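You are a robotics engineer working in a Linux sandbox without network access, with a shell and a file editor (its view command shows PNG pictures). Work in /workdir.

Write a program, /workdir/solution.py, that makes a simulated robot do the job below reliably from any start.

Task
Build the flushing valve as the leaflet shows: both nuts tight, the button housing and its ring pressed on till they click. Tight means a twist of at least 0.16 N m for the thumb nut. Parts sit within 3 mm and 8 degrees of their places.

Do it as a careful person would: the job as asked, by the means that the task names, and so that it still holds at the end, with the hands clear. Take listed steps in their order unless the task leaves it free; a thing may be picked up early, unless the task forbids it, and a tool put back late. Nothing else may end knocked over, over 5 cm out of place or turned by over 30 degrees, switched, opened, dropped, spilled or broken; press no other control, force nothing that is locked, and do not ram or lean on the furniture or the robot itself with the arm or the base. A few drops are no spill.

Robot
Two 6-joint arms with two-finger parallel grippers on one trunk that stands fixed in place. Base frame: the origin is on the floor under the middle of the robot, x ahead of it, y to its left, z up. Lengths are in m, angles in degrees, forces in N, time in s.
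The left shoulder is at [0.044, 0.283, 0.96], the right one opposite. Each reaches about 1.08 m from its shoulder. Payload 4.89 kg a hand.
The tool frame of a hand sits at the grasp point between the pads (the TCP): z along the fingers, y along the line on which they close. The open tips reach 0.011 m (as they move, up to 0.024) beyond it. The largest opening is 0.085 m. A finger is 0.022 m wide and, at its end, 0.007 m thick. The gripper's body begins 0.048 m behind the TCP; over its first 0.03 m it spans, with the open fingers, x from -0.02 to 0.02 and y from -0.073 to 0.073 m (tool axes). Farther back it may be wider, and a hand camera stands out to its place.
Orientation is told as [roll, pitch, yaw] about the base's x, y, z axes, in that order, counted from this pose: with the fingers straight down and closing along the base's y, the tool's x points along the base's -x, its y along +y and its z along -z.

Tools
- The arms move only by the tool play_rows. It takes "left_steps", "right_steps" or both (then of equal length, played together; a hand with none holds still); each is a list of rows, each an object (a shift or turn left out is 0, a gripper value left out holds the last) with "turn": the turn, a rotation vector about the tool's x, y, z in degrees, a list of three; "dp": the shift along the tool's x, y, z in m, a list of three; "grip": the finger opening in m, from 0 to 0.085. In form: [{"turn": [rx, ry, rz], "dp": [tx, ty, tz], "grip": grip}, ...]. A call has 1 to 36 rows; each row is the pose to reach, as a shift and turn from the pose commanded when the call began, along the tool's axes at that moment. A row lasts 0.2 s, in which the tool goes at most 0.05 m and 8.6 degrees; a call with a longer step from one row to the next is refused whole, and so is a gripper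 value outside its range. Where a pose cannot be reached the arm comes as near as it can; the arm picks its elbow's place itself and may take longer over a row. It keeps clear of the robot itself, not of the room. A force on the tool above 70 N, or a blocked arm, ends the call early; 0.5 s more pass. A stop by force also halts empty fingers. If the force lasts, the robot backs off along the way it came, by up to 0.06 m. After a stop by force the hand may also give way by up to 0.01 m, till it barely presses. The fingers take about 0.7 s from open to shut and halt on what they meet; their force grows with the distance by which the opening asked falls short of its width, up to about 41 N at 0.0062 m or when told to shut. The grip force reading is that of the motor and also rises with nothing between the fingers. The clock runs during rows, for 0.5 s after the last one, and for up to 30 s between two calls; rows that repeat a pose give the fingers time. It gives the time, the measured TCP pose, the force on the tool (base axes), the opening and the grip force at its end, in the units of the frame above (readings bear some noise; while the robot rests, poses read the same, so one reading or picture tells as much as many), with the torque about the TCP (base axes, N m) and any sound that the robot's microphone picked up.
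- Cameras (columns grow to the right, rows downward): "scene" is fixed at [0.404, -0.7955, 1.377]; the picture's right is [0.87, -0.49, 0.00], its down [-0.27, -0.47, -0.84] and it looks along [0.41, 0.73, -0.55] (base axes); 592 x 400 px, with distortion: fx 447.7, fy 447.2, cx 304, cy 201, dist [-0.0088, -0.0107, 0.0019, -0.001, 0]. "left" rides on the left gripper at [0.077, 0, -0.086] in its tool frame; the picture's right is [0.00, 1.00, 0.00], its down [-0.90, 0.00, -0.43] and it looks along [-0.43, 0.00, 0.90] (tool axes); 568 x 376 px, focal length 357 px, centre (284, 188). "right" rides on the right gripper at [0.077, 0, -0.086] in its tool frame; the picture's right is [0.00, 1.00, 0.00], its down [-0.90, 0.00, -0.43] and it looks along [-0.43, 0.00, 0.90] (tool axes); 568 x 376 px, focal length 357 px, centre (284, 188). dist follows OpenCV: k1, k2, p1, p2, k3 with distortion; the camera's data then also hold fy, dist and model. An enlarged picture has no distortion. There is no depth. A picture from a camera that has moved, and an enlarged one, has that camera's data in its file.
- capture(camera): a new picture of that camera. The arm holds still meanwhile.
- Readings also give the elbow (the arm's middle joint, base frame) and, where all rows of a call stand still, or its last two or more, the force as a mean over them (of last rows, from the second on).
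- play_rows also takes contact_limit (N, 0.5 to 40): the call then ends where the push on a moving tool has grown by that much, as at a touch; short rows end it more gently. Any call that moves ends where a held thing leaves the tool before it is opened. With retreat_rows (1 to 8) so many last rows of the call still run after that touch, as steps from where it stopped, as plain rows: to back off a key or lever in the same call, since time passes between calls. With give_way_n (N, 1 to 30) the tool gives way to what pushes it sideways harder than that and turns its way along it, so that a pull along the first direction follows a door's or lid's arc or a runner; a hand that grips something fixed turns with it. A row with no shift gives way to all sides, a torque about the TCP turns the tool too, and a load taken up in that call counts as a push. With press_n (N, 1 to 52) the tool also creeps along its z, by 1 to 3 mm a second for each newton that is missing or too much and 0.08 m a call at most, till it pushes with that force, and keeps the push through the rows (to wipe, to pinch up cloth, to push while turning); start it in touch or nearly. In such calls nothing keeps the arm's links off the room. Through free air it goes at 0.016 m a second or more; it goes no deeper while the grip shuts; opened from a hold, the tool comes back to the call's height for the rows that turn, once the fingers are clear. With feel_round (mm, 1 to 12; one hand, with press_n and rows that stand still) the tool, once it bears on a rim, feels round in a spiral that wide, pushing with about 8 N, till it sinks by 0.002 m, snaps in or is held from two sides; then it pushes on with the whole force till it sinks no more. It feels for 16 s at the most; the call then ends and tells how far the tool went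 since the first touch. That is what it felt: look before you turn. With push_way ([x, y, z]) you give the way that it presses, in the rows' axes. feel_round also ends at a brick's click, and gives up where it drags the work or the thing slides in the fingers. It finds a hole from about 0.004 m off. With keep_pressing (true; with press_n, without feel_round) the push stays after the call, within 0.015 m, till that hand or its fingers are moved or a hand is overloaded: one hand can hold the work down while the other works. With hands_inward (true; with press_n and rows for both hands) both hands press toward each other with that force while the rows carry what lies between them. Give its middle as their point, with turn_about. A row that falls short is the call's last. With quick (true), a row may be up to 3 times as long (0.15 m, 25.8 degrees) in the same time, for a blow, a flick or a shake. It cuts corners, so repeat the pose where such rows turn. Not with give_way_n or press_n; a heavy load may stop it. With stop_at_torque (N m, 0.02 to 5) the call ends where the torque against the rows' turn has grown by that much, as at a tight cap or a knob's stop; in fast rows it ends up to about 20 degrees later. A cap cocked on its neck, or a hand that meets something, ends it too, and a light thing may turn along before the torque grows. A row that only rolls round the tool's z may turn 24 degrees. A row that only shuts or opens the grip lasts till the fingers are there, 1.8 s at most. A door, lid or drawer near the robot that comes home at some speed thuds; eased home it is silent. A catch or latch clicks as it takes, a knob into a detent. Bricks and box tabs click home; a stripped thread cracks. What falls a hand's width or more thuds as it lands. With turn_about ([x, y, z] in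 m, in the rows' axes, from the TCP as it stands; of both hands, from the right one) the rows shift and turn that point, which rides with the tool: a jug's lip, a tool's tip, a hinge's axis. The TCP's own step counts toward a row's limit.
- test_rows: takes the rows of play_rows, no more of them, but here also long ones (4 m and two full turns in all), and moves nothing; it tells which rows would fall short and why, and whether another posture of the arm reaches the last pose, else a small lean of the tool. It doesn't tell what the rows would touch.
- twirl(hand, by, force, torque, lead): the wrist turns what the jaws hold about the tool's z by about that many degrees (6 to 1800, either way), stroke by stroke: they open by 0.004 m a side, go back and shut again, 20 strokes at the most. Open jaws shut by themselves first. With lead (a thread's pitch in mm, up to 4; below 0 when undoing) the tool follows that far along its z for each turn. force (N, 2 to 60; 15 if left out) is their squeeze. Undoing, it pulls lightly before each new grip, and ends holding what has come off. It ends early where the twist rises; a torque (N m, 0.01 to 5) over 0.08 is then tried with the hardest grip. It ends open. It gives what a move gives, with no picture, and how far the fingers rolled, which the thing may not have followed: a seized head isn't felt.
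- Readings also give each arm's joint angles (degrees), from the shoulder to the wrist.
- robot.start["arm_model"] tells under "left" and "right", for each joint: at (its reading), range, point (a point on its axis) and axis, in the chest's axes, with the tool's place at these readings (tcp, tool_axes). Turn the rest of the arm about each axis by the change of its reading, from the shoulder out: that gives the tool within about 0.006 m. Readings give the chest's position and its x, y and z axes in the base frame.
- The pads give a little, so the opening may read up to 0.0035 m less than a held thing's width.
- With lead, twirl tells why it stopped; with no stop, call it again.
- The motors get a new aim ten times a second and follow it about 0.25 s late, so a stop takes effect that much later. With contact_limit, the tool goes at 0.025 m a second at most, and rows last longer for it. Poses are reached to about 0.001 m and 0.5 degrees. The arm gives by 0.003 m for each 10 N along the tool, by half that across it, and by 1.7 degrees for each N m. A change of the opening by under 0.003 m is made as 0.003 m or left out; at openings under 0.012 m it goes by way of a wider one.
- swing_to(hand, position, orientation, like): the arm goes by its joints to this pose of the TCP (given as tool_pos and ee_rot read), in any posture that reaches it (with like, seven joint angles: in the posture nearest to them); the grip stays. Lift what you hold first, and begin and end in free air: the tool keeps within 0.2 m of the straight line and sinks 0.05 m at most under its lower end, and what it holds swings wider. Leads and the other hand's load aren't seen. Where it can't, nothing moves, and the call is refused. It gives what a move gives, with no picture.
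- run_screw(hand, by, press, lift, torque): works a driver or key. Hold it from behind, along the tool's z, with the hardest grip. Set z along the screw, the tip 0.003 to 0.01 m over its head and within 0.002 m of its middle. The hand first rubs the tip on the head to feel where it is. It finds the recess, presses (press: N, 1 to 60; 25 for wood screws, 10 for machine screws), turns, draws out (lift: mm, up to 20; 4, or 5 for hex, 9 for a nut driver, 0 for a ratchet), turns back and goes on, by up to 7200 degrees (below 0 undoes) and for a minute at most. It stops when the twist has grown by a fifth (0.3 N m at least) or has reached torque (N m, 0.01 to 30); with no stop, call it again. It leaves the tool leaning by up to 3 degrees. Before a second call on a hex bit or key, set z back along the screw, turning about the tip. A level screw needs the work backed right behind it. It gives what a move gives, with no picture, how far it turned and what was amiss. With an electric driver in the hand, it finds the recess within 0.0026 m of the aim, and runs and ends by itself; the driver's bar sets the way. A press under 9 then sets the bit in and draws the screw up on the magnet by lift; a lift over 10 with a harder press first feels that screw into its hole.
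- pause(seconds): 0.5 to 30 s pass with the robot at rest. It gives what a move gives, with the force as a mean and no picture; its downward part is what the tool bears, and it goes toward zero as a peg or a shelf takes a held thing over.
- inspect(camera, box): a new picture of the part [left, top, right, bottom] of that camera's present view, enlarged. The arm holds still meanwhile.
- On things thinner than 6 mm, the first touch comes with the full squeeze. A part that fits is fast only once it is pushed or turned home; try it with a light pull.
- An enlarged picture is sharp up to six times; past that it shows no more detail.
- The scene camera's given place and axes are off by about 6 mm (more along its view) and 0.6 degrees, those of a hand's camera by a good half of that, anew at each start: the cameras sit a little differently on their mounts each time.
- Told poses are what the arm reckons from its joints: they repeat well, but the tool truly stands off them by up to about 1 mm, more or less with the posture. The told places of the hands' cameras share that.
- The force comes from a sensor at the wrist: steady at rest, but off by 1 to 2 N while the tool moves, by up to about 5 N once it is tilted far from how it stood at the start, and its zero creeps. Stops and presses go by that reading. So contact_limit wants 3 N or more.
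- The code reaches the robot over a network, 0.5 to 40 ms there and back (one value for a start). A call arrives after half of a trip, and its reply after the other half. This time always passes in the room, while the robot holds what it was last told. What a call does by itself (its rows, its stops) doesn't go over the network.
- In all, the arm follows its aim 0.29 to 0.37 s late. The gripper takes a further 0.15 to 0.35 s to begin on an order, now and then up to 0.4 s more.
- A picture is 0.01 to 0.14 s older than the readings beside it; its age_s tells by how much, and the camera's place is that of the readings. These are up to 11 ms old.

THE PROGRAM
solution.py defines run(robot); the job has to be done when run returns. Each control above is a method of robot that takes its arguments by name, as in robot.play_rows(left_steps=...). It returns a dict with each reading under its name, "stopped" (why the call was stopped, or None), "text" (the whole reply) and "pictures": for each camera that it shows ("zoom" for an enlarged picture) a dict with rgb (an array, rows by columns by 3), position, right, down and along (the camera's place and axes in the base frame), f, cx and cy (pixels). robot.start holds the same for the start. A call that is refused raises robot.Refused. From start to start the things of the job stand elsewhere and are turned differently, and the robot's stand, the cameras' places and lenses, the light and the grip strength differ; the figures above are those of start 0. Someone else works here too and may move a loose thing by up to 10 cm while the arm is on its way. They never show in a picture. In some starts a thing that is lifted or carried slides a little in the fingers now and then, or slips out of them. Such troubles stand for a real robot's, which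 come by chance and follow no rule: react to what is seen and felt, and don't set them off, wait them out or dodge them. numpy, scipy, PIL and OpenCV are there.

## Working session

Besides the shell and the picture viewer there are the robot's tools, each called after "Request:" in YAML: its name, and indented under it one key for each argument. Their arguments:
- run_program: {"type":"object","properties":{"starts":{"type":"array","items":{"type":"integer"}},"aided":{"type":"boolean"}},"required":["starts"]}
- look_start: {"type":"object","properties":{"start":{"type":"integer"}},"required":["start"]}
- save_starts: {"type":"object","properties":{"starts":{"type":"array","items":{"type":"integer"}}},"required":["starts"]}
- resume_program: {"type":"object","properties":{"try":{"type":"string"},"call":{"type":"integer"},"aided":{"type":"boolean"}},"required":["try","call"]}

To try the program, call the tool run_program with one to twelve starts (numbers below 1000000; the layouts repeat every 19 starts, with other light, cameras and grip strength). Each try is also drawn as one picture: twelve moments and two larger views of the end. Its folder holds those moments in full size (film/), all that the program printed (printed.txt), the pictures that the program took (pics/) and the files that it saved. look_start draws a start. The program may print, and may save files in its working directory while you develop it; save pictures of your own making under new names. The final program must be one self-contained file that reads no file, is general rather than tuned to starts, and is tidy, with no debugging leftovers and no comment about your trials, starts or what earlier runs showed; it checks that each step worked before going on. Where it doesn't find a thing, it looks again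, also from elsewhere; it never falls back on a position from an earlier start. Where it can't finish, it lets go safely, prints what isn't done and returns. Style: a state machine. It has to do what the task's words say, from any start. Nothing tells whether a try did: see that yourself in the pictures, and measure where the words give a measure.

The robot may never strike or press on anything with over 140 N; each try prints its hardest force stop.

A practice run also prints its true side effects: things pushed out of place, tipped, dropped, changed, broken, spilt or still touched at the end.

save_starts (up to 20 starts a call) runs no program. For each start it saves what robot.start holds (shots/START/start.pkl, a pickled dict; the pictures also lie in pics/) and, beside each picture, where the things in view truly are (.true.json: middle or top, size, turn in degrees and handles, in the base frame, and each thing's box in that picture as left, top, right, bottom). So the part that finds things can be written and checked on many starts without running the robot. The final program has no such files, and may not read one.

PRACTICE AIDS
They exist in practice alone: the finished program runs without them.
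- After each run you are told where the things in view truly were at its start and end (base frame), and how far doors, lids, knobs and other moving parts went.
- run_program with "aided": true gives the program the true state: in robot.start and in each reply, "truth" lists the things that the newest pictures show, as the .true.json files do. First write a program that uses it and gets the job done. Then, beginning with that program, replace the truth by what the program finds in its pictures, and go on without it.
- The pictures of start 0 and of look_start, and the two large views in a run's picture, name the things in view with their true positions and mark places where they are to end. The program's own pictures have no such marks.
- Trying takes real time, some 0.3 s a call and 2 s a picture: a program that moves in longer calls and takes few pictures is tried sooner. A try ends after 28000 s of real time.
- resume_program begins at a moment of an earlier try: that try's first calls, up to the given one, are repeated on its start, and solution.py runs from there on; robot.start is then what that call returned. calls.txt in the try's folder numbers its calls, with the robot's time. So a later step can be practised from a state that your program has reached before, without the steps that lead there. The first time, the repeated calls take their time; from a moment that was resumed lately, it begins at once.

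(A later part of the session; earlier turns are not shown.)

```bash
cd /workdir && cat src/d_hand.py src/e_arm.py src/f_survey.py
```

```text
# ---------------------------------------------------------------- the hand and the room it needs

DOWN = np.diag([-1.0, 1.0, -1.0])
OPEN = 0.085
CAMERA_MOUNT = pose((0.077, 0, -0.086), turn(EY, -25.5) @ turn(EZ, 90))


def finger_tip(gap):
    """How far the finger tips reach beyond the TCP; they swing forward as they close."""
    return np.sqrt(0.0575 ** 2 - (gap / 2 - 0.0054) ** 2) - 0.0329


def tool_axes(yaw, lean=(0, 0, 0)):
    """The fingers down, turned by yaw, and then leant by the given turn (degrees, about a level axis)."""
    return turn(lean, 1) @ turn(EZ, yaw) @ DOWN


def yaw_and_lean(axes):
    lean = swing(-EZ, axes[:, 2])
    return heading(lean.T @ axes @ -EX), turn_vector(lean)


def finger_boxes(gap):
    """Both fingers as boxes in the tool's frame: (low, high) for x, y and z."""
    half, tip = gap / 2, finger_tip(gap)
    boxes = np.array([[(-0.011, 0.011), (half, half + 0.0075), (tip - 0.038, tip)],
                      [(-0.0075, 0.0075), (half + 0.007, half + 0.0145), (tip - 0.040, tip - 0.002)],
                      [(-0.018, 0.018), (half - 0.002, half + 0.031), (tip - 0.075, tip - 0.038)]])
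    mirrored = boxes.copy()
    mirrored[:, 1] = -boxes[:, 1, ::-1]
    return np.vstack([boxes, mirrored])


PALM_BOXES = np.array([[(-0.020, 0.020), (-0.068, 0.068), (-0.112, -0.048)],
                       [(-0.038, 0.038), (-0.038, 0.038), (-0.200, -0.112)],
                       [(0.060, 0.100), (-0.020, 0.020), (-0.125, -0.080)],
                       [(0.038, 0.075), (-0.010, 0.010), (-0.145, -0.110)],
                       [(-0.058, -0.030), (-0.018, 0.018), (-0.140, -0.098)]])


def finger_shape(gap):
    shape = Shape()
    for box in finger_boxes(gap):
        shape.box(*(box + [-0.0007, 0.0007]) / MM)
    return shape


def box_corners(boxes):
    return boxes[:, [0, 1, 2], list(product((0, 1), repeat=3))].reshape(-1, 3)


def lowest_finger(tool, gap):
    return apply(tool, box_corners(finger_boxes(gap)))[:, 2].min()


def box_distance(points, boxes):
    """The least distance from the points to the boxes; below zero inside."""
    if not len(points):
        return np.inf
    outside = np.abs(points[:, None] - boxes.mean(2)) - (boxes[:, :, 1] - boxes[:, :, 0]) / 2
    return (norm(np.maximum(outside, 0)) + np.minimum(outside.max(2), 0)).min()


def segment_distance(points, a, b):
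    share = np.clip((points - a) @ (b - a) / ((b - a) @ (b - a)), 0, 1)
    return norm(points - a - share[:, None] * (b - a)).min(initial=np.inf)


def surface_points(shape, spacing=0.005):
    """Points all over the outside of a shape."""
    points = []
    for solid in shape.solids:
        rim = solid.outline[:len(solid.outline) // 2]
        rim = np.vstack([np.linspace(a, b, 1 + int(norm(b - a) / spacing), endpoint=False)
                         for a, b in zip(rim, np.roll(rim, -1, 0))])
        middle, height = rim.mean(0), solid.high - solid.low
        points += [rim + z * EZ for z in np.linspace(0, height, 2 + int(height / spacing))]
        points += [middle + (rim - middle) * share + height * EZ for share in (0.33, 0.67)]
    points = np.vstack(points)
    return points[np.unique(np.rint(points / (0.7 * spacing)), axis=0, return_index=True)[1]]


SURFACES = {kind: surface_points(shape) for kind, shape in SHAPES.items()}


# ---------------------------------------------------------------- the arms

class Setback(Exception):
    """A step did not work; the state machine looks again and tries anew."""


class Link:
    """The robot, its newest readings, and whether a click has been heard."""

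    def __init__(self, robot):
        self.robot, self.readings, self.clicked = robot, dict(robot.start), False

    def call(self, control, **arguments):
        try:
            reply = getattr(self.robot, control)(**arguments)
        except self.robot.Refused as refusal:
            raise Setback(f"{control} was refused: {refusal}") from refusal
        self.readings.update(reply)
        self.clicked |= any(sound in str(reply.get("heard")) for sound in ("snap", "click"))
        return reply


@dataclass
class Posture:
    """What an arm has to do to reach a tool pose."""
    stretch: float
    heading: float
    roll: float
    bones: list


class Arm:
    UPPER_ARM, FOREARM, WRIST_OFFSET, WRIST, HAND = 0.425, 0.392, 0.134, 0.100, 0.242
    MAX_STRETCH, MAX_ROLL = 0.808, 168
    ROW_SHIFT, ROW_TURN, ROWS = 0.042, 7.5, 20

    def __init__(self, link, side):
        self.link, self.side = link, side
        self.sign = 1 if side == "left" else -1
        self.shoulder = np.add(link.readings["chest position"], link.readings["arm_model"][side]["point"][0])
        self.wide = link.readings["pictures"][side]
        self.mount = CAMERA_MOUNT
        self.table_z = TABLE_Z
        self.calibrated_from = np.inf
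        self.rest = pose(self.shoulder + [0.38, 0.08 * self.sign, 0.12], DOWN)

    def _read(self, name):
        return np.array(self.link.readings[f"{self.side}_{name}"], float)

    @property
    def tool(self):
        return pose(self._read("tool_pos"), Rotation.from_euler("xyz", self._read("ee_rot"), degrees=True).as_matrix() @ DOWN)

    @property
    def gap(self):
        return float(self._read("finger_gap"))

    @property
    def force(self):
        return self._read("contact_force")

    def distance_to(self, point):
        return norm((point - self.shoulder)[:2])

    def posture(self, tool):
        wrist = tool[:3, 3] - self.HAND * tool[:3, 2]
        offset = np.degrees(np.arcsin(min(1, self.WRIST_OFFSET / self.distance_to(wrist))))
        arm_heading = heading(wrist - self.shoulder) + self.sign * offset
        ahead, inward = direction(arm_heading), direction(arm_heading - 90 * self.sign)
        link = unit(np.cross(tool[:3, 2], np.cross(EZ, ahead)))
        knuckle = wrist - self.WRIST * link
        forearm_end = knuckle - self.WRIST_OFFSET * inward
        stretch = norm(forearm_end - self.shoulder)
        along = (forearm_end - self.shoulder) / stretch
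        out = min(self.UPPER_ARM, (stretch ** 2 + self.UPPER_ARM ** 2 - self.FOREARM ** 2) / (2 * stretch))
        elbow = self.shoulder + along * out + np.cross(along, np.cross(EZ, ahead)) * np.sqrt(self.UPPER_ARM ** 2 - out ** 2)
        roll = np.degrees(np.arctan2(np.cross(link, tool[:3, 0]) @ tool[:3, 2], -link @ tool[:3, 0]))
        bones = [(tool[:3, 3] - 0.19 * tool[:3, 2], wrist), (wrist, knuckle), (knuckle, forearm_end), (forearm_end, elbow)]
        return Posture(stretch, arm_heading, roll, bones)

    def reaches(self, tool, spare=0.0):
        posture = self.posture(tool)
        return (0.25 < posture.stretch < self.MAX_STRETCH - spare and abs(posture.roll) < self.MAX_ROLL
                and abs(tool[:3, 2] @ direction(posture.heading + 90)) < 0.88)

    def drawn_in(self, tool):
        """The pose, drawn toward the shoulder as far as it takes to reach it."""
        inward = -direction(heading(tool[:3, 3] - self.shoulder))
        while self.posture(tool).stretch > self.MAX_STRETCH - 0.004 and self.distance_to(tool[:3, 3]) > 0.4:
            tool = shifted(tool, 0.005 * inward)
        return tool

    def column(self, tool, rise):
        """Poses from this one upward, drawn in where the arm would not reach them."""
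        return [self.drawn_in(shifted(tool, z * EZ)) for z in np.linspace(0, rise, 2 + int(rise / 0.04))]

    def clearance(self, tool, gap, obstacles):
        """The least distance from the hand and the forearm to the obstacles and the table, up to 0.03 m."""
        boxes = np.vstack([finger_boxes(gap), PALM_BOXES])
        corners, bones = box_corners(boxes), self.posture(tool).bones
        near = apply(inverse(tool), obstacles)
        near = near[np.all((near > corners.min(0) - 0.03) & (near < corners.max(0) + 0.03), axis=1)]
        tall = obstacles[obstacles[:, 2] > np.min(bones, axis=(0, 1))[2] - 0.09]
        return min(0.03, box_distance(near, boxes),
                   apply(tool, box_corners(PALM_BOXES))[:, 2].min() - self.table_z,
                   np.min(bones, axis=(0, 1))[2] - 0.06 - self.table_z,
                   *(segment_distance(tall, a, b) - 0.06 for a, b in bones))

    def line(self, start, end, shift=ROW_SHIFT, twist=ROW_TURN):
        """Poses along the straight way from start to end; the wrist rolls the way round that it can."""
        (yaw, lean), (end_yaw, end_lean) = yaw_and_lean(start[:3, :3]), yaw_and_lean(end[:3, :3])
        before, after = self.posture(start), self.posture(end)
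        about = after.heading - before.heading + after.roll - before.roll
        spin = about + wrapped(end_yaw - yaw - about)
        way = end[:3, 3] - start[:3, 3]
        count = int(max(norm(way) / shift, (abs(spin) + norm(end_lean - lean)) / twist)) + 1
        return [pose(start[:3, 3] + way * share, tool_axes(yaw + spin * share, lean + (end_lean - lean) * share))
                for share in np.arange(1, count + 1) / count]

    def play(self, rows, **options):
        return self.link.call("play_rows", **{f"{self.side}_steps": rows}, **options)

    def move(self, *goals, shift=ROW_SHIFT, gap=None, **options):
        """Goes straight from goal to goal; tells whether it got to the last without being stopped."""
        steps = [step for start, end in zip((self.tool, *goals), goals) for step in self.line(start, end, shift)]
        for first in range(0, len(steps), self.ROWS):
            back = inverse(self.tool)
            rows = [{"dp": (back @ step)[:3, 3].tolist(), "turn": turn_vector((back @ step)[:3, :3]).tolist()}
                    for step in steps[first:first + self.ROWS]]
            if gap is not None:
                rows = [dict(row, grip=float(gap)) for row in rows]
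            if self.play(rows, **options)["stopped"]:
                return False
        return True

    def go(self, *goals, **options):
        """A move that nothing should stop."""
        if not self.move(*goals, **options):
            raise Setback(f"the {self.side} arm was stopped: {self.link.readings['stopped']}")
        if norm((self.tool - goals[-1])[:3, 3]) > 0.01:
            raise Setback(f"the {self.side} arm fell short")

    def pause(self, seconds=0.5):
        self.link.call("pause", seconds=seconds)

    def settle_at(self, goal, tolerance=0.25 * MM):
        """Goes to a goal close by and takes out what the arm falls short."""
        for _ in range(3):
            arrived = self.move(goal, shift=0.02)
            if not arrived or norm((self.tool - goal)[:3, 3]) < tolerance:
                break
        return arrived

    def grip(self, gap):
        self.play([{"grip": float(np.clip(gap, 0, OPEN))}])

    def push(self, force):
        """Pushes along the fingers, and eases off again."""
        for press in (force, 3):
            self.play([{}] * 12, press_n=press)

    def _shot(self, picture, held):
        tool = self.tool
        blockers = [Body(finger_shape(self.gap), tool)] + list(held)
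        return Shot(picture, tool @ self.mount, blockers)

    def capture(self):
        return self._shot(self.link.call("capture", camera=self.side)["pictures"][self.side], ())

    def zoom(self, points, border, held=()):
        """An enlarged picture of the part of the view that shows the points and a border (m) round them."""
        wide = self.wide
        size = np.array(wide["rgb"].shape[1::-1])
        own = apply(inverse(self.tool @ self.mount), points)
        depth = np.maximum(own[:, 2:], 0.02)
        pixels = wide["f"] * own[:, :2] / depth + [wide["cx"], wide["cy"]]
        low = np.clip((pixels - wide["f"] * border / depth).min(0), 0, size)
        high = np.clip((pixels + wide["f"] * border / depth).max(0), 0, size)
        half = size / 2 * np.clip(((high - low) / size).max(), 0.17, 1)
        middle = np.clip((low + high) / 2, half, size - half)
        box = [int(round(edge)) for edge in (*(middle - half), *(middle + half))]
        return self._shot(self.link.call("inspect", camera=self.side, box=box)["pictures"]["zoom"], held)


# ---------------------------------------------------------------- finding things on the table

class Colour(IntEnum):
    UNSEEN, WOOD, PLAIN, RED, GREEN, BLUE, YELLOW = range(7)


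COLOURS = {"base": Colour.PLAIN, "seal": Colour.RED, "pipe": Colour.PLAIN, "large float": Colour.BLUE,
           "small float": Colour.GREEN, "bridge": Colour.PLAIN, "nut": Colour.YELLOW, "housing": Colour.PLAIN,
           "small button": Colour.GREEN, "large button": Colour.BLUE, "ring": Colour.PLAIN}
# The turn after which a part looks the same again; the others are round.
PERIODS = {"base": 180, "bridge": 180, "small button": 360, "large button": 360}
MIDDLES = {kind: (points.min(0) + points.max(0)) / 2 for kind, points in SURFACES.items()}
# The tilts about its own y at which a part that has fallen may lie.
TIPPED = {"seal": (180,), "pipe": (93, 180), "large float": (90,), "small float": (90,), "bridge": (),
          "nut": (90, 180), "housing": (85, 180), "small button": (90, -90, 180), "large button": (90, -90, 180),
          "ring": (90, 180)}
FARTHEST_X = 1.16


def resting(kind, spot, axes):
    """The pose of a part that rests on the table with these axes and its middle over the spot."""
    return pose(spot - axes @ MIDDLES[kind] * [1, 1, 0] - (SHAPES[kind].outline @ axes[2]).min() * EZ, axes)


class Part(Body):
    def __init__(self, kind, where):
        super().__init__(SHAPES[kind], where)
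        self.kind = kind

    @property
    def place(self):
        return self.pose[:3, 3]

    @property
    def middle(self):
        return apply(self.pose, MIDDLES[self.kind])

    @property
    def top(self):
        return self.outline[:, 2].max()

    @property
    def foot(self):
        return self.outline[:, 2].min()

    @property
    def surface(self):
        return apply(self.pose, SURFACES[self.kind])

    @property
    def lies(self):
        return 30 < tilt(self.pose) < 150

    def turns(self, step, within=180):
        """The turns about the vertical, in steps of so many degrees, that make it look different."""
        within = min(within, 180 if self.lies else PERIODS.get(self.kind, 0) / 2)
        return step * np.arange(-(within // step), within // step + 1)

    def find(self, shot, window, turns, others):
        """The best fit within the window (m) and these turns of where the part is thought to be."""
        guesses = [turned_about(self.pose, self.middle, turn(EZ, angle)) for angle in turns]
        standing = (5, 5, 3, 0.4, 0.4, 5 if self.kind in PERIODS else 0.1)
        return match(shot, self.shape, guesses, window, standing if tilt(self.pose) < 0.1 else ANY_WAY, others)

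    def take_pose(self, fit, table_z):
        """Takes the pose of the fit, made to rest on the table if it nearly does."""
        self.pose = fit.pose
        if self.foot < table_z + 4.5 * MM:
            self.pose = shifted(self.pose, fit.sight * (table_z - self.foot) / fit.sight[2])
            if tilt(self.pose) < 2.5:
                self.pose = fit.standing_at(table_z)
        if self.lies and self.kind not in PERIODS:
            self.pose = pose(self.place, turn(EZ, heading(self.pose[:3, 2])) @ turn(EY, tilt(self.pose)))


def footprint(*outlines):
    """The convex outline, seen from above, round all these points."""
    return cv2.convexHull(np.vstack(outlines)[:, :2].astype(np.float32))


def distance_from(area, points):
    return min(-cv2.pointPolygonTest(area, (float(x), float(y)), True) for x, y in footprint(points)[:, 0])


def evenly(points, count):
    return points[np.linspace(0, len(points) - 1, min(count, len(points))).astype(int)]


class View:
    """A wide picture of the table with its pixels sorted by colour, as against the colour of the wood."""

    def __init__(self, shot, known):
        self.shot = shot
        red, green, blue = cv2.split(cv2.GaussianBlur(shot.rgb.astype(np.float32), (0, 0), 1.0) + 8)
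        redness, yellowness = np.log(red / green), np.log(green / blue)
        woody = (redness > 0.03) & (yellowness > 0.2) & (green > 60)
        woody |= not woody.any()
        redness, yellowness, light = (a - np.median(a[woody]) for a in (redness, yellowness, np.log(green)))
        self.colours = np.select(
            [redness > 0.45, (redness < -0.55) & (yellowness < -0.5), redness < -0.55, yellowness > 0.3,
             (yellowness < -0.15) | (light < -1)],
            [Colour.RED, Colour.BLUE, Colour.GREEN, Colour.YELLOW, Colour.PLAIN], Colour.WOOD).astype(np.uint8)
        for body in shot.blockers:
            self.blot_out(body, Colour)
        for part in known:
            self.blot_out(part)

    def blot_out(self, body, colours=None):
        """Marks what the body covers as unseen; what has another colour than a part may be a thing lying on it."""
        covered = np.zeros_like(self.colours)
        for solid in body.shape.solids:
            pixels = self.shot.project(apply(body.pose, solid.outline))
            hull = cv2.convexHull(np.rint(np.clip(pixels, -9999, 9999)).astype(np.int32))
            cv2.polylines(cv2.fillConvexPoly(covered, hull, 1), [hull], True, 1, 7)
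        colours = colours or (Colour.WOOD, Colour.PLAIN, COLOURS[body.kind])
        self.colours[(covered > 0) & np.isin(self.colours, list(colours))] = Colour.UNSEEN

    def at(self, image, points):
        """The image's values where the points show, and 0 for those outside the picture."""
        pixels = np.rint(self.shot.project(points)).astype(int)
        inside = self.shot.shows(pixels)
        return image[pixels[..., 1] * inside, pixels[..., 0] * inside] * inside

    def patches(self):
        """Masks of the patches that are not wood, a little widened and with their holes filled."""
        labels, count = ndimage.label(ndimage.binary_dilation(self.colours > Colour.WOOD, np.ones((5, 5))))
        return [ndimage.binary_fill_holes(labels == label) for label in range(1, count + 1) if (labels == label).sum() > 150]

    def likeness(self, patch, points, places):
        """How well a thing with these surface points suits the patch at each place: all on it, with wood all round."""
        rim = footprint(points)[:, 0]
        rim = evenly(np.vstack([np.linspace(a, b, 1 + int(norm(b - a) / MM)) for a, b in zip(rim, np.roll(rim, 1, 0))]), 24)
        outward = unit(rim - rim.mean(0))
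        far_side = (places - self.shot.eye)[:, :2] @ outward.T > 0
        rim = places[:, None] + np.pad(rim + 0.011 * outward, ((0, 0), (0, 1)))
        rim[..., 2] += far_side * min(points[:, 2].max(), 0.035)
        on = np.where(patch, 1, 0.7 * (self.colours == Colour.UNSEEN))
        round_it = np.where(patch, 0, np.where(self.colours == Colour.WOOD, 1, 0.8))
        return self.at(on, places[:, None] + evenly(points, 60)).mean(1) ** 2 * self.at(round_it, rim).mean(1)

    def suspects(self, patch, kinds, fallen, spots):
        """The parts that the patch may show, each at the spot that suits it best; the fallen kinds may be tipped."""
        pixels, spots = np.bincount(self.colours[patch], minlength=len(Colour)), spots[self.at(patch, spots)]
        kinds = [kind for kind in kinds if pixels[COLOURS[kind]] > (0.25 * patch.sum() if COLOURS[kind] == Colour.PLAIN else 30)]
        for kind in kinds if len(spots) else ():
            for angle in (0, *TIPPED[kind]) if kind in fallen else (0,):
                part, trials = Part(kind, pose(axes=turn(EY, angle))), []
                for yaw in part.turns(15):
                    where = resting(kind, np.zeros(3), turn(EZ, yaw) @ turn(EY, angle))
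                    marks = self.likeness(patch, apply(where, SURFACES[kind]), spots)
                    trials.append((marks.max(), shifted(where, spots[marks.argmax()])))
                mark, part.pose = max(trials, key=lambda trial: trial[0])
                if mark > 0.55:
                    yield part


class Table:
    """A map of where the views show bare wood, and of the large things, like the leaflet, that stand on it."""
    CELL = 0.005
    GRID = np.stack(np.meshgrid(np.arange(0.45, 1.30, CELL), np.arange(-0.85, 0.85, CELL), TABLE_Z, indexing="ij"), -1)[:, :, 0]

    def __init__(self, views, parts):
        for view, part in product(views, parts):
            view.blot_out(part)
        seen = np.array([view.at(view.colours, self.GRID) for view in views])
        wood = ndimage.binary_opening((seen == Colour.WOOD).sum(0) > (seen > Colour.WOOD).sum(0), iterations=2)
        top = np.zeros(wood.shape, np.uint8)
        cv2.fillConvexPoly(top, cv2.convexHull(np.argwhere(wood)[:, ::-1].astype(np.int32)), 1)
        other = ndimage.binary_opening((seen > Colour.WOOD).any(0) & ~wood & (top > 0), iterations=2)
        self.room = ndimage.distance_transform_edt((top > 0) & ~other) * self.CELL
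        large = ndimage.binary_opening(other, np.ones((13, 13)))
        sides = self.GRID[large & ~ndimage.binary_erosion(large)][::2]
        self.obstacles = np.vstack([sides + z * EZ for z in np.arange(0.01, 0.3, 0.02)])

    def spots(self, near, within, margin):
        """Spots with this much of the table round them, the nearest first."""
        spots = self.GRID[::3, ::3][self.room[::3, ::3] > margin]
        distances = norm((spots - near)[:, :2])
        return list(spots[np.argsort(distances)][:(distances < within).sum()])
```

```bash
cd /workdir && cat src/g_plan.py
```

```text
# ---------------------------------------------------------------- the leaflet's steps, and ways to hold the parts

ANY_YAW = tuple(range(0, 360, 15))


@dataclass(frozen=True)
class Grip:
    """The hand's yaws against the part and, in mm: the width between the pads, the height of the finger tips
    over the part's foot, the pads' middle along the part's x, how much wider the fingers come down,
    by how much a soft part gives in the grip, and how much farther the hand reaches along its fingers."""
    yaws: tuple
    width: float
    tips: float
    x: float = 0
    spare: float = 18
    gives: float = 0
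    deeper: float = 0

    @property
    def opening(self):
        return (self.width + self.spare) * MM

    def in_hand(self, yaw, lean):
        """The part's pose in the tool's frame. The hand leans about the line on which it closes,
        by over 90 degrees if it comes from the part's foot; the pads then grip with their leading corner."""
        axes, sine = tool_axes(yaw) @ turn(EY, lean), np.sin(np.radians(lean))
        corner = -7.7 * np.sin(np.radians(2 * lean))
        over_tips = corner * sine + 11 * abs(sine) * (1 if abs(lean) <= 90 else -1)
        on_finger = np.array([corner * MM, 0, finger_tip(self.width * MM) - self.deeper * MM])
        return inverse(pose(np.array([self.x, 0, self.tips + over_tips]) * MM - axes @ on_finger, axes))


# A part is fitted with its first grip; the others only serve to move it on the table.
GRIPS = {
    "seal": [Grip(ANY_YAW, 26, 5.5, gives=8)],
    "pipe": [Grip(ANY_YAW, 30, 83)],
    "large float": [Grip(ANY_YAW, 54, 18)],
    "small float": [Grip(ANY_YAW, 46, 4)],
    "bridge": [Grip((0, 180), 48, 1.5), Grip((90, 270), 46.7, 1.5, 34.6, 8), Grip((90, 270), 46.7, 1.5, -34.6, 8)],
    "nut": [Grip(ANY_YAW, 24.5, 8.5)],
    "housing": [Grip(ANY_YAW, 49, 22)],
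    "small button": [Grip((90, 270), 15.4, 12, 12.2), Grip((0, 180), 39, 6, 6)],
    "large button": [Grip((0, 180), 39.8, 12, -7), Grip((90, 270), 23.4, 6, -8.2)],
    "ring": [Grip(ANY_YAW, 56, 1.5)],
}
# For parts that have fallen over: the width, the stretch (z) along which it can be gripped, and the x of that.
PINCHES = {"seal": (56, 0, 3, 0), "pipe": (30, 60, 75, 0), "large float": (54, 10, 24, 0), "small float": (46, 5, 15, 0),
           "nut": (24.5, 6, 14, 0), "housing": (49, 22, 32, 0), "ring": (56, 2, 10, 0),
           "small button": (38.5, 4, 20, 5), "large button": (39.8, 4, 20, 0)}
# The seal can't stand on its edge; it falls upright by itself when it is let go at this tilt.
SELF_RIGHTING = {"seal": 72}


def pinch(kind, lean):
    width, low, high, x = PINCHES[kind]
    return Grip((0, 180) if kind in PERIODS else ANY_YAW, width, low if abs(lean) <= 90 else high, x,
                gives=GRIPS[kind][0].gives, deeper=5)


@dataclass(frozen=True)
class Step:
    """A part, what it is aimed at and, in mm in the base's frame: the height at which its foot meets that,
    the height and the x of its seat, how near to the seat it has to get in the fingers, how far over the seat
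    it is let go, by how much it keeps aside (x) down to which height, and, if it has to click,
    the gap and the height at which the finger tips press it."""
    kind: str
    guide: str
    entry: float
    z: float
    x: float = 0
    near: float = 4
    drop: float = 0
    aside: tuple = None
    press: tuple = None

    @property
    def seat(self):
        return pose(np.array([self.x, 0, self.z]) * MM)


STEPS = [
    Step("seal", "pin", 82, 30, near=12),
    Step("pipe", "pin", 82, 44, near=12),
    Step("large float", "pipe", 157, 56, near=60, drop=20),
    Step("small float", "pipe", 157, 90, near=45),
    Step("bridge", "base", 159, 135),
    Step("nut", "stud", 159, 145, x=45, near=11),
    Step("nut", "stud", 159, 145, x=-45, near=11),
    Step("housing", "pipe", 157, 145, near=10, press=(0, 171)),
    Step("small button", "housing", 181, 171, x=0.4, aside=(-3.5, 173.5)),
    Step("large button", "housing", 195, 171, x=-0.2, aside=(-1.5, 185)),
    Step("ring", "housing", 195, 171, near=9, press=(45, 186)),
]
TWIRL_STROKE = (0, 30, 60, 90)
FINISHED_VALVE = np.vstack([SURFACES["base"]] + [apply(step.seat, SURFACES[step.kind]) for step in STEPS])


@dataclass
class Hold:
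    """An arm's hold on a part: its pose in the tool's frame, and by how much the camera misjudges its place there."""
    arm: Arm
    part: Part
    grip: Grip
    in_hand: np.ndarray
    misjudged: np.ndarray = 0

    def tool_for(self, where):
        """The tool's pose that puts the part at this pose."""
        return where @ inverse(self.in_hand)

    def depth(self, where):
        """How far the fingers reach down below the top of the part at this pose."""
        return Part(self.part.kind, where).top - lowest_finger(self.tool_for(where), self.grip.width * MM)

    def keep_off_table(self, where):
        """Takes the grip higher if the fingers would touch the table with the part at this pose."""
        tool = self.tool_for(where)
        short = Part(self.part.kind, where).foot + MM - lowest_finger(tool, self.grip.width * MM)
        self.in_hand = inverse(shifted(tool, max(0, short) * EZ)) @ where
        return self

    def is_handy(self, where):
        """Whether the pads stand level and the hand over the table with the part at this pose."""
        _, across, along = self.tool_for(where)[2, :3]
        return abs(across) < 0.35 and along < -0.25


def backed_off(tool):
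    return shifted(tool, -0.09 * tool[:3, 2])


def first(options):
    return next(filter(None, options), None)


# ---------------------------------------------------------------- what stands on the table, and plans made from it

class Bench:
    BUILD_RADIUS, PICK_RADIUS = 0.85, 0.90
    LEANS = (0, 15, 30, 45, 60)
    SWING_LENGTH = 0.135

    def __init__(self, arms):
        self.arms = arms
        self.table = None
        self.base, self.loose, self.fitted = None, [], []

    @property
    def valve(self):
        return [self.base] + self.fitted if self.base else []

    @property
    def valve_top(self):
        return max(part.top for part in self.valve)

    def parts(self, but=()):
        return [part for part in self.valve + self.loose if part not in but]

    def obstacles(self, but=()):
        large = self.table.obstacles if self.table else np.zeros((0, 3))
        return np.vstack([large] + [part.surface for part in self.parts(but)])

    def missing(self, found):
        """The kinds of part that are still needed but not among these."""
        needed = Counter(["base"] + [step.kind for step in STEPS[len(self.fitted):]])
        return needed - Counter(part.kind for part in found if part not in self.fitted)

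    def where_to_search(self):
        return Table.GRID[self.table.room > 0.01 if self.table else Table.GRID[..., 0] < FARTHEST_X]

    def move_valve(self, base_pose):
        change = base_pose @ inverse(self.base.pose)
        for part in self.valve:
            part.pose = level(change @ part.pose)

    def set_base(self, found):
        """Puts the valve where the base was found, the same way round as before; gives its parts."""
        self.base = self.base or found
        flipped = found.pose[:3, 0] @ self.base.pose[:3, 0] < 0
        self.move_valve(found.pose @ pose(axes=turn(EZ, 180 * flipped)))
        return self.valve

    def nominal(self, step):
        """Where the step's guide stands if it is dead in line with the base."""
        return self.base.pose @ pose(step.x * MM * EX * (step.guide == "stud"))

    def guide(self, step):
        """The body at which the part of this step is aimed."""
        if step.guide in RODS:
            return Body(RODS[step.guide], self.nominal(step))
        return next(part for part in self.valve if part.kind == step.guide)

    def sits(self, part, step, over=2.5):
        """Whether the part stands in line with this step's seat, and at most so many mm over it."""
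        off = inverse(self.base.pose @ step.seat) @ part.pose
        return (norm(off[:2, 3]) < 2.5 * MM and -4 * MM < off[2, 3] < over * MM and tilt(off) < 6
                and abs(wrapped(heading(off[:3, 0]), PERIODS.get(part.kind, 1))) < 6)

    def builders(self, spot, spare=0.0):
        """The arms that can build the valve at this spot."""
        return [arm for arm in self.arms if arm.distance_to(spot) <= self.BUILD_RADIUS - spare]

    def room_to_come_down(self, hold, where, obstacles):
        """How much room the open hand has on its way down to the part at this pose; below zero if out of reach."""
        arm, tool = hold.arm, hold.tool_for(where)
        if not (hold.is_handy(where) and arm.reaches(tool, 0.002)
                and arm.reaches(shifted(tool, (hold.depth(where) + 5 * MM) * EZ), 0.002)):
            return -1.0
        return min(arm.clearance(step, hold.grip.opening, obstacles) for step in arm.column(tool, 0.2))

    def holds(self, part, where, arms, grip, lean, obstacles):
        """Yields the holds by which the part can be taken up at this pose, the easiest first."""
        def strain(hold):
            posture = hold.arm.posture(hold.tool_for(where))
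            return abs(posture.roll) + 1000 * posture.stretch

        holds = [Hold(arm, part, grip, grip.in_hand(yaw, lean)) for arm in arms for yaw in grip.yaws]
        tight = []
        for hold in sorted((hold.keep_off_table(where) for hold in holds if hold.is_handy(where)), key=strain):
            room = self.room_to_come_down(hold, where, obstacles)
            if room > 18 * MM:
                yield hold
            elif room > 4 * MM:
                tight.append((room, hold))
        yield from (hold for _, hold in sorted(tight, key=lambda entry: -entry[0]))

    def hold_to_fit(self, part, where, base_spot, step=None):
        """An upright hold by which an arm that builds can take the part and carry it to this step's seat;
        without a step, one that it can use however far the valve has grown."""
        if tilt(where) > 30:
            return None
        obstacles = self.obstacles(but=[part])
        if step is None:
            valve = apply(shifted(self.base.pose, base_spot - self.base.place), FINISHED_VALVE)
            obstacles = np.vstack([self.obstacles(but=[part, *self.valve]), valve])
        holds = self.holds(part, where, self.builders(base_spot), GRIPS[part.kind][0], 0, obstacles)
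        return next((hold for hold in holds if step is None or self.way_in(hold, step)), None)

    def standing_holds(self, part):
        """Yields holds on a standing part that lean as little as may be, each with the axes to set it down with."""
        for leans, grip in product((self.LEANS[:-1], self.LEANS[-1:]), GRIPS[part.kind]):
            for lean in leans:
                for hold in islice(self.holds(part, part.pose, self.arms, grip, lean, self.obstacles(but=[part])), 4):
                    yield hold, np.eye(3)

    def tipping_holds(self, part, where, angles):
        """Yields holds on a fallen part, each with axes at one of these tilts to set it down with."""
        obstacles = self.obstacles(but=[part])
        for angle in angles:
            halfway = (angle + tilt(where)) / 2
            for lean in (sign * (halfway + off) for off in (10, -10, 0, 20, -20, 5, -5) for sign in (1, -1)):
                for hold in islice(self.holds(part, where, self.arms, pinch(part.kind, lean), lean, obstacles), 3):
                    axes = turn(hold.in_hand[1, :3], -np.sign(lean) * angle)
                    there = resting(part.kind, self.base.place, axes)
                    tool = hold.keep_off_table(there).tool_for(there)
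                    if hold.is_handy(there) and apply(tool, box_corners(PALM_BOXES))[:, 2].min() > there[2, 3] - 0.02:
                        yield hold, axes

    def righting_holds(self, part, where):
        """Yields holds that stand a fallen part up or, if it is upside down, get it a good way there."""
        angles = (0,) if tilt(where) < 120 else (SELF_RIGHTING.get(part.kind, 90),)
        return self.tipping_holds(part, where, angles if part.kind in PINCHES else ())

    def hold_to_shift(self, part, base_spot, step=None):
        """A hold and a pose to which it can shift the part, if there are any. A fallen part is righted on the way,
        or else first brought to where that can be done."""
        holds = self.standing_holds(part) if tilt(part.pose) <= 30 else chain(
            self.righting_holds(part, part.pose),
            self.tipping_holds(part, part.pose, [90 * round(tilt(part.pose) / 90)] * (part.kind in PINCHES)))
        for hold, axes in holds:
            where = self.free_place(hold, axes, base_spot, step)
            if where is not None:
                return hold, where
        return None

    def neighbours(self, part):
        near = [other for other in self.loose if other is not part and distance_from(footprint(part.outline), other.outline) < 0.08]
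        return sorted(near, key=lambda other: norm(other.place - part.place))

    def way_in(self, hold, step):
        """The part's pose at its seat that leaves the hand most room, and a tool pose from which to aim at it."""
        arm, obstacles, ways = hold.arm, self.obstacles(but=[hold.part]), []
        radius = norm(hold.part.shape.outline[:, :2]).max()
        asides = [(0.02, 0.075, 0), (0.02, -0.075, 0)] if step.kind == "bridge" else [(radius + 0.012, 0, 0)]
        for yaw in range(0, 360, PERIODS.get(step.kind, 15)):
            seat = self.base.pose @ step.seat @ pose(axes=turn(EZ, yaw))
            seated = shifted(hold.tool_for(seat), step.drop * MM * EZ)
            over = shifted(hold.tool_for(seat), (self.valve_top + 0.018 - seat[2, 3]) * EZ)
            lookouts = [shifted(over, -(over[:3, :3] @ aside) * [1, 1, 0]) for aside in asides]
            lookouts = [lookout for lookout in lookouts if arm.reaches(lookout)]
            if lookouts and arm.reaches(seated) and arm.reaches(over):
                room = min(arm.clearance(turned_about(seated, seat[:3, 3], turn(EZ, angle)), (hold.grip.width + 8) * MM, obstacles)
                           for angle in (TWIRL_STROKE if step.kind == "nut" else (0,)))
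                ways.append((min(room, 0.008) - 1e-5 * abs(arm.posture(seated).roll), room, seat, lookouts[0]))
        ways = [way for way in ways if way[1] > 0.5 * MM]
        return max(ways, key=lambda way: way[0])[2:] if ways else None

    def base_way(self, spot):
        """The area that the base sweeps on its way to the spot."""
        return footprint(self.base.outline, self.base.outline + spot - self.base.place)

    def in_the_way(self, spot):
        if norm(spot - self.base.place) < 5 * MM:
            return []
        way = self.base_way(spot)
        return [part for part in self.loose if distance_from(way, part.outline) < 0.02]

    def base_spot(self):
        """The spot within reach where building the valve takes the fewest extra moves."""
        def cost(spot):
            builders, blocking = self.builders(spot, 0.012), self.in_the_way(spot)
            far = [part for part in self.loose if part not in blocking
                   and all(arm.distance_to(part.place) > self.PICK_RADIUS for arm in builders)]
            way = norm(spot - self.base.place)
            return len(blocking) + len(far) + (way > 0) + 5 * way

        spots = [spot for spot in self.table.spots(self.base.place, 0.25, margin=0.09) if self.builders(spot, 0.012)]
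        spots += [self.base.place] * bool(self.builders(self.base.place))
        if not spots:
            raise Setback("the table has no spot for the base within reach")
        return min(spots, key=cost)

    def free_place(self, hold, axes, base_spot, step=None):
        """A pose near by, with these axes but for the yaw, at which the held part is out of the way
        and handy for an arm that builds."""
        part, builders = hold.part, self.builders(base_spot)
        radius = norm((apply(resting(part.kind, np.zeros(3), axes), part.shape.outline))[:, :2]).max()
        areas = [(footprint(other.outline), 0.03) for other in self.loose if other is not part]
        areas += [(self.base_way(base_spot), 0.03), (footprint(self.base.outline + base_spot - self.base.place), 0.05)]
        areas += [(footprint(part.middle[None] + np.eye(3) * MM), 0.03 - radius)]
        margin = radius + (0.03 if tilt(part.pose) < 30 else 0.09)
        obstacles = self.obstacles(but=[part])
        spots = (spot for spot in self.table.spots(part.middle, 0.6, margin)
                 if any(arm.distance_to(spot) < self.PICK_RADIUS - 0.02 for arm in builders)
                 and hold.arm.distance_to(spot) < max(self.PICK_RADIUS, hold.arm.distance_to(part.middle))
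                 and all(distance_from(area, spot[None]) > radius + berth for area, berth in areas))
        unturned = heading(hold.tool_for(part.pose)[:3, 1]) - heading(axes @ hold.in_hand[1, :3])
        for spot, yaw in product(islice(spots, 0, 200, 7), (0, 30, -30, 60, -60, 90, -90, 135, -135, 180)):
            where = resting(part.kind, spot, turn(EZ, unturned + yaw) @ axes)
            if self.room_to_come_down(hold, where, obstacles) > 0.008 and self.is_handy(part, where, base_spot, step):
                return where
        return None

    def is_handy(self, part, where, base_spot, step):
        """Whether a hand can go on with the part once it is let go at this pose."""
        if tilt(where) > 75:
            return bool(first(self.righting_holds(part, where)))
        return bool(self.hold_to_fit(part, level(where, TABLE_Z), base_spot, step))

    def drawn(self, hold, shift):
        """The base's pose once its held post has been drawn by this shift; it swings round behind the post."""
        post = apply(self.base.pose, hold.grip.x * MM * EX)
        before = np.radians(wrapped(heading(post - self.base.place) - heading(shift)))
        after = 2 * np.arctan(np.tan(before / 2) * np.exp(-norm(shift) / self.SWING_LENGTH))
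        return shifted(turned_about(self.base.pose, post, turn(EZ, np.degrees(after - before))), shift)

    def post_shift(self, hold, spot):
        """How far to draw the held post to get the base to the spot."""
        shift = np.zeros(3)
        for _ in range(4):
            shift = shift + (spot - self.drawn(hold, shift)[:3, 3]) * [1, 1, 0]
        return shift

    def base_hold(self, spot):
        """The roomiest hold on a post by which the base can be drawn to the spot, if there is one."""
        own, others = self.obstacles(but=self.loose), self.obstacles(but=self.valve)
        marked = []
        for arm, x, yaw, lean in product(self.arms, (45, -45), ANY_YAW, (30, 45, 60)):
            grip = Grip((yaw,), 14, 55, x, 16, deeper=5)
            hold = Hold(arm, self.base, grip, grip.in_hand(yaw, lean))
            start = hold.tool_for(self.base.pose)
            end, before = shifted(start, self.post_shift(hold, spot)), backed_off(start)
            if all(arm.reaches(tool, 0.005) for tool in (before, start, end)):
                but_post = own[(norm((own - apply(self.base.pose, x * MM * EX))[:, :2]) > 8 * MM) | (own[:, 2] > start[2, 3] + 0.02)]
                room = min([arm.clearance(tool, grip.opening, but_post) for tool in arm.line(before, start, 0.03)]
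                           + [arm.clearance(tool, grip.opening, own) for tool in arm.column(before, 0.2)]
                           + [arm.clearance(tool, grip.opening, others)
                              for tool in [*arm.column(before, 0.2), start, *arm.line(start, end), *arm.column(backed_off(end), 0.2)]])
                if room > 4 * MM:
                    leading = unit(spot - self.base.place) @ self.base.pose[:3, 0] * np.sign(x)
                    marked.append((min(room, 0.012) + 0.005 * leading - 1e-4 * lean - 0.02 * arm.posture(start).stretch, hold))
        return max(marked, key=lambda entry: entry[0])[1] if marked else None
```

```bash
cd /workdir && sed -n 1,290p src/h_job.py
```

```text
# ---------------------------------------------------------------- the state machine

class State(Enum):
    PLAN = auto()
    SURVEY = auto()
    CALIBRATE = auto()
    DRAW_BASE = auto()
    PICK = auto()
    SET_DOWN = auto()
    AIM = auto()
    INSERT = auto()
    TIGHTEN = auto()
    PRESS = auto()
    CHECK = auto()
    RECOVER = auto()
    FINISH = auto()


class Job:
    # The effort that one step of the leaflet may take: a plan counts 1, a setback 3.
    PATIENCE = 45
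    GOOD_SUPPORT, CERTAIN, CERTAIN_FALLEN = 0.5, 0.6, 0.66
    SURVEY_HEIGHT = 1.10
    # Where the left hand looks from (x, y, yaw), in two rounds; the right hand mirrors it.
    SURVEY_ROUNDS = (((0.62, 0.45, 0), (0.80, 0.45, 0), (0.80, 0.14, 0), (0.62, 0.14, 0)),
                     ((0.55, 0.60, 0), (0.85, 0.55, -40), (0.84, 0.30, -50), (0.72, 0.02, 0), (0.55, 0.28, 0)))
    # The hand's roll, the camera's distance and the hand's lean for the views of the base.
    CALIBRATION_VIEWS = ((0, 0.25, 0), (0, 0.30, -15), (-70, 0.33, 0), (-140, 0.25, 0), (-70, 0.27, 25),
                         (0, 0.33, 0), (70, 0.27, 25), (140, 0.32, 0), (70, 0.25, 0))
    NUT_TORQUE, NUT_PITCH, NUT_TIPS = 0.22, 1.25, 11 * MM

    def __init__(self, robot):
        self.link = Link(robot)
        self.arms = [Arm(self.link, side) for side in ("left", "right")]
        self.bench = Bench(self.arms)
        self.effort, self.jams, self.searches = 0, 0, 0
        self.surveyed, self.fallen, self.base_spot = False, set(), None
        self.hold, self.holding, self.nut_is_tight = None, False, False
        self.set_down_at, self.seat_on_base = None, None

    @property
    def step(self):
        return STEPS[len(self.bench.fitted)]

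    @property
    def seat(self):
        return self.bench.base.pose @ self.seat_on_base

    @property
    def fastening(self):
        """The state that is yet to fasten the step's part, if any."""
        if self.step.kind == "nut" and not self.nut_is_tight:
            return State.TIGHTEN
        return State.PRESS if self.step.press and not self.link.clicked else None

    def run(self, state=State.PLAN):
        while state:
            try:
                state = getattr(self, state.name.lower())()
            except Setback as setback:
                print(f"{state.name.lower()}: {setback}")
                self.effort += 3
                hopeless = self.effort > self.PATIENCE + 9
                state = None if state is State.FINISH else State.FINISH if hopeless else State.RECOVER

    # ---- moving

    def carried(self, arm):
        """What the arm has in its fingers, as a list."""
        if not (self.holding and self.hold.arm is arm):
            return []
        self.hold.part.pose = arm.tool @ self.hold.in_hand
        return [self.hold.part]

    def clear_height(self, arm, tool, gap):
        """The least height, from the tool's own upward, at which the hand and its load pass over all that is near."""
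        carried = self.carried(arm)
        hanging = np.vstack([box_corners(np.vstack([finger_boxes(gap), PALM_BOXES]))]
                            + [apply(self.hold.in_hand, part.shape.outline) for part in carried])
        tops = [part.top for part in self.bench.parts(but=carried)
                if norm((part.outline - tool[:3, 3])[:, :2]).min() < (0.11 if carried else 0.2)]
        rise = max(0, max(tops + [arm.table_z + 0.025]) + 0.016 - apply(tool, hanging)[:, 2].min())
        obstacles = self.bench.obstacles(but=carried)
        while rise < 0.2 and arm.clearance(arm.drawn_in(shifted(tool, rise * EZ)), gap, obstacles) < 0.008:
            rise += 0.02
        return tool[2, 3] + rise

    def travel(self, arm, goal, gap=None):
        """Rises, crosses over all that stands near the way, comes down to the goal and comes to rest."""
        for other in self.arms:
            if other is not arm and goal is not arm.rest and norm((other.tool - other.rest)[:3, 3]) > 0.02:
                self.travel(other, other.rest)
        start = arm.tool
        way = [start, *arm.line(start, goal, 0.08, 14.5)]
        heights = ndimage.maximum_filter1d([self.clear_height(arm, tool, min(arm.gap, gap or OPEN)) for tool in way], 3)
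        heights = np.minimum(np.maximum.accumulate(heights), np.maximum.accumulate(heights[::-1])[::-1])
        up, down = arm.column(start, heights[0] - start[2, 3])[1:], arm.column(goal, heights[-1] - goal[2, 3])[::-1]
        across = [arm.drawn_in(shifted(tool, (height - tool[2, 3]) * EZ)) for tool, height in zip(way, heights)][1:-1]
        if gap is not None and heights[0] > start[2, 3] + 0.005:
            arm.go(*up)
            up = []
        arm.go(*up, *across, *down, shift=0.03 if self.carried(arm) else arm.ROW_SHIFT, gap=gap)
        arm.pause()

    def grips(self):
        """Whether the fingers stand as far apart as the part is wide."""
        return -5.5 - self.hold.grip.gives < self.hold.arm.gap / MM - self.hold.grip.width < 1.5

    def check_grip(self):
        if not self.grips():
            self.holding = False
            raise Setback(f"the {self.hold.part.kind} is not in the fingers")

    def let_go(self, spare, height):
        """Opens by this much (mm) and rises till the finger tips are over this height."""
        arm, gap = self.hold.arm, (self.hold.grip.width + spare) * MM
        self.carried(arm)
        arm.grip(gap)
        self.holding = False
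        arm.go(*arm.column(arm.tool, max(0.003, height - lowest_finger(arm.tool, gap)))[1:], shift=0.02)

    def over_seat(self):
        """How far the held part is over its seat."""
        return self.carried(self.hold.arm)[0].place[2] - self.seat[2, 3]

    # ---- looking

    def locate(self, arm, part, window, turns=(0,)):
        """Fits a part in an enlarged picture, within the window (m) round where it is thought to be."""
        carried = self.carried(arm)
        fit = part.find(arm.zoom(part.outline, window, carried), window, turns, self.bench.parts(but=[part, *carried]))
        if fit.support < self.GOOD_SUPPORT:
            raise Setback(f"the {part.kind} is not where it was")
        return fit

    def locate_valve(self, arm, window, within=6):
        base = self.bench.base
        self.bench.move_valve(self.locate(arm, base, window, base.turns(2, within)).standing_at(arm.table_z))

    def search_valve(self, found):
        """Finds the valve again and adds it to what is found, and so the step's part if it is on the way to its seat."""
        bench, step, place = self.bench, self.step, self.bench.base.place
        arm = min(self.arms, key=lambda arm: (arm.calibrated_from, arm.distance_to(place)))
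        yaw = heading(place - arm.shoulder) + (0, 50, -50)[self.searches % 3]
        self.travel(arm, arm.drawn_in(pose(place + 0.24 * EZ, tool_axes(yaw))), OPEN)
        self.locate_valve(arm, 0.02)
        found += [part for part in bench.valve if part not in found]
        shape, seat = SHAPES[step.kind], bench.base.pose @ step.seat
        if step.kind in self.fallen & set(bench.missing(found)) and all(part.foot < seat[2, 3] - 0.01 for part in found
                                                                        if part not in bench.valve):
            guesses = [shifted(seat, z * MM * EZ) for z in np.arange(0, step.entry - step.z + 2, 3)]
            shot = arm.zoom(np.vstack([apply(guess, shape.outline) for guess in guesses]), 0.012)
            fit = climb(shot, shape, match(shot, shape, guesses, 0.012, ANY_WAY, found, tries=10), found)
            if fit.certainty > self.CERTAIN_FALLEN:
                found.append(Part(step.kind, fit.pose))

    def search_view(self, arm, view, found, fallen):
        """Adds the missing parts that the view shows to what is found."""
        tried = set()
        while patches := [patch for patch in view.patches() if patch.tobytes() not in tried]:
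            for patch in patches:
                tried.add(patch.tobytes())
                suspects = list(view.suspects(patch, self.bench.missing(found), fallen, self.bench.where_to_search()))
                if suspects and (part := self.identify(arm, suspects, found, fallen)):
                    for new in self.bench.set_base(part) if part.kind == "base" else [part]:
                        found.append(new)
                        view.blot_out(new)

    def identify(self, arm, suspects, known, fallen):
        """The suspect, if any, that an enlarged picture confirms by its edges."""
        shot = arm.zoom(np.vstack([part.outline for part in suspects]), 0.02)
        fits = {part: part.find(shot, 0.02, part.turns(5), known) for part in suspects}
        for part in sorted(suspects, key=lambda part: -fits[part].certainty)[:4]:
            if part.kind in fallen:
                fits[part] = climb(shot, part.shape, fits[part], known)
        part = max(suspects, key=lambda part: fits[part].certainty)
        if fits[part].certainty < (self.CERTAIN if tilt(fits[part].pose) < 2.5 else self.CERTAIN_FALLEN):
            return None
        if part.kind in fallen:
            part.take_pose(fits[part], arm.table_z)
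        else:
            part.pose = fits[part].standing_at(arm.table_z)
        return part

    def measure_in_hand(self):
        """Finds how the part sits in the fingers; it may have slid or swung between the pads."""
        hold, arm = self.hold, self.hold.arm
        part, tool = self.carried(arm)[0], arm.tool
        spread = (2, 0.7, 3, 0.7, 5, 3 if part.kind in PERIODS else 0.1)
        shot = arm.zoom(np.vstack([part.outline, part.outline - 0.015 * EZ]), 0.006)
        shape = part.shape
        if hold.grip.gives:
            shape = shape.squashed(hold.in_hand[1, :3], min(1, arm.gap / MM / hold.grip.width))
        pinched_at = apply(tool, EZ * (finger_tip(arm.gap) - 0.005))
        seen, fit = tool @ shifted(hold.in_hand, hold.misjudged), Match(tool)
        for angle, slide in product((0, 8, -8, 16, -16, 25, -25), np.arange(0, max(MM, hold.depth(part.pose)), 0.004)):
            guess = shifted(turned_about(seen, pinched_at, turn(tool[:3, 1], angle)), -slide * EZ)
            fit = max(fit, match(shot, shape, [guess], 0.008, spread, frame=tool[:3, :3], tries=1), key=lambda fit: fit.support)
            if fit.support > 0.85:
                break
        if fit.support < self.GOOD_SUPPORT + 0.15:
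            raise Setback(f"the {part.kind} is not seen in the fingers")
        hold.in_hand = shifted(inverse(tool) @ fit.pose, -hold.misjudged)

    # ---- the states

    def plan(self):
        """Chooses what to do next: survey, clear the way for the base, draw it near, shift a part, or fit one."""
        bench = self.bench
        self.effort += 1
        if len(bench.fitted) == len(STEPS) or self.effort > self.PATIENCE:
            return State.FINISH
        if not self.surveyed:
            return State.SURVEY
        if self.base_spot is None:
            self.base_spot = bench.base.place if bench.fitted and bench.builders(bench.base.place) else bench.base_spot()
        base_is_there = norm((self.base_spot - bench.base.place)[:2]) < 0.015 and bench.builders(bench.base.place)
        if base_is_there:
            self.base_spot = bench.base.place
        self.set_down_at, self.jams = None, 0
        return self.plan_for_next_part() if base_is_there else self.plan_for_base()

    def plan_for_base(self):
        bench = self.bench
        if blocking := bench.in_the_way(self.base_spot):
            return self.plan_to_shift(blocking)
        self.hold = bench.base_hold(self.base_spot)
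        return self.with_true_camera(State.DRAW_BASE) if self.hold else self.plan_to_shift(bench.neighbours(bench.base))

    def plan_for_next_part(self):
        """Far and awkward parts are brought near first, while the valve is still low."""
        bench, spot, step = self.bench, self.base_spot, self.step
        parts = [part for part in bench.loose if part.kind == step.kind]
        parts = [part for part in parts if bench.sits(part, step, step.near)] or parts
        if self.is_fitted(parts[0]):
            return self.count_as_fitted(parts[0])
        awkward = (part for part in bench.loose
                   if not bench.fitted and part not in parts and not bench.hold_to_fit(part, part.pose, spot))
        if shift := first(bench.hold_to_shift(part, spot) for part in awkward):
            self.hold, self.set_down_at = shift
            return self.with_true_camera(State.PICK)
        self.hold = first(bench.hold_to_fit(part, part.pose, spot, step) for part in parts)
        return self.with_true_camera(State.PICK) if self.hold else self.plan_to_shift(parts, step)

    def plan_to_shift(self, parts, step=None):
        """Shifts one of these parts, or else a part that keeps the hands from them."""
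        bench, spot = self.bench, self.base_spot
        shift = (first(bench.hold_to_shift(part, spot, step) for part in parts)
                 or first(bench.hold_to_shift(other, spot) for part in parts for other in bench.neighbours(part)))
        if not shift:
            raise Setback("no hand gets at what is needed next")
        self.hold, self.set_down_at = shift
        return self.with_true_camera(State.PICK)

    def with_true_camera(self, state):
        """That state, unless the hand's camera is yet to be calibrated, or can now be from nearer by."""
        arm = self.hold.arm
        can_do_better = arm.calibrated_from > Bench.BUILD_RADIUS >= arm.distance_to(self.bench.base.place)
        return State.CALIBRATE if arm.calibrated_from == np.inf or can_do_better else state

    def is_fitted(self, part):
        return not self.fastening and self.bench.sits(part, self.step, self.step.near if self.step.press else 2.5)

    def count_as_fitted(self, part):
        part.pose = level(part.pose, self.bench.base.place[2] + self.step.z * MM)
        self.bench.loose.remove(part)
        self.bench.fitted.append(part)
        self.effort, self.hold, self.nut_is_tight, self.link.clicked = 0, None, False, False
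        return State.PLAN

    def survey(self):
        """Looks over the table from above till the base and all loose parts are found, each time from other places."""
        bench, found, views = self.bench, [], []
        elsewhere = 0.04 * direction(137 * self.searches) * (self.searches > 0)
        for stations, fallen in zip(self.SURVEY_ROUNDS, (self.fallen, set(TIPPED) if self.fallen else ())):
            if bench.base:
                with suppress(Setback):
                    self.search_valve(found)
            for arm, (x, y, yaw) in product(self.arms, stations):
                station = pose(elsewhere + (x, arm.sign * y, self.SURVEY_HEIGHT), tool_axes(arm.sign * yaw))
                self.travel(arm, arm.drawn_in(station), OPEN)
                views.append(View(arm.capture(), found))
                self.search_view(arm, views[-1], found, fallen)
            self.searches += 1
            if not bench.missing(found):
                bench.loose = [part for part in found if part not in bench.valve]
                bench.table, self.base_spot, self.surveyed = Table(views, found), None, True
                return State.PLAN
```

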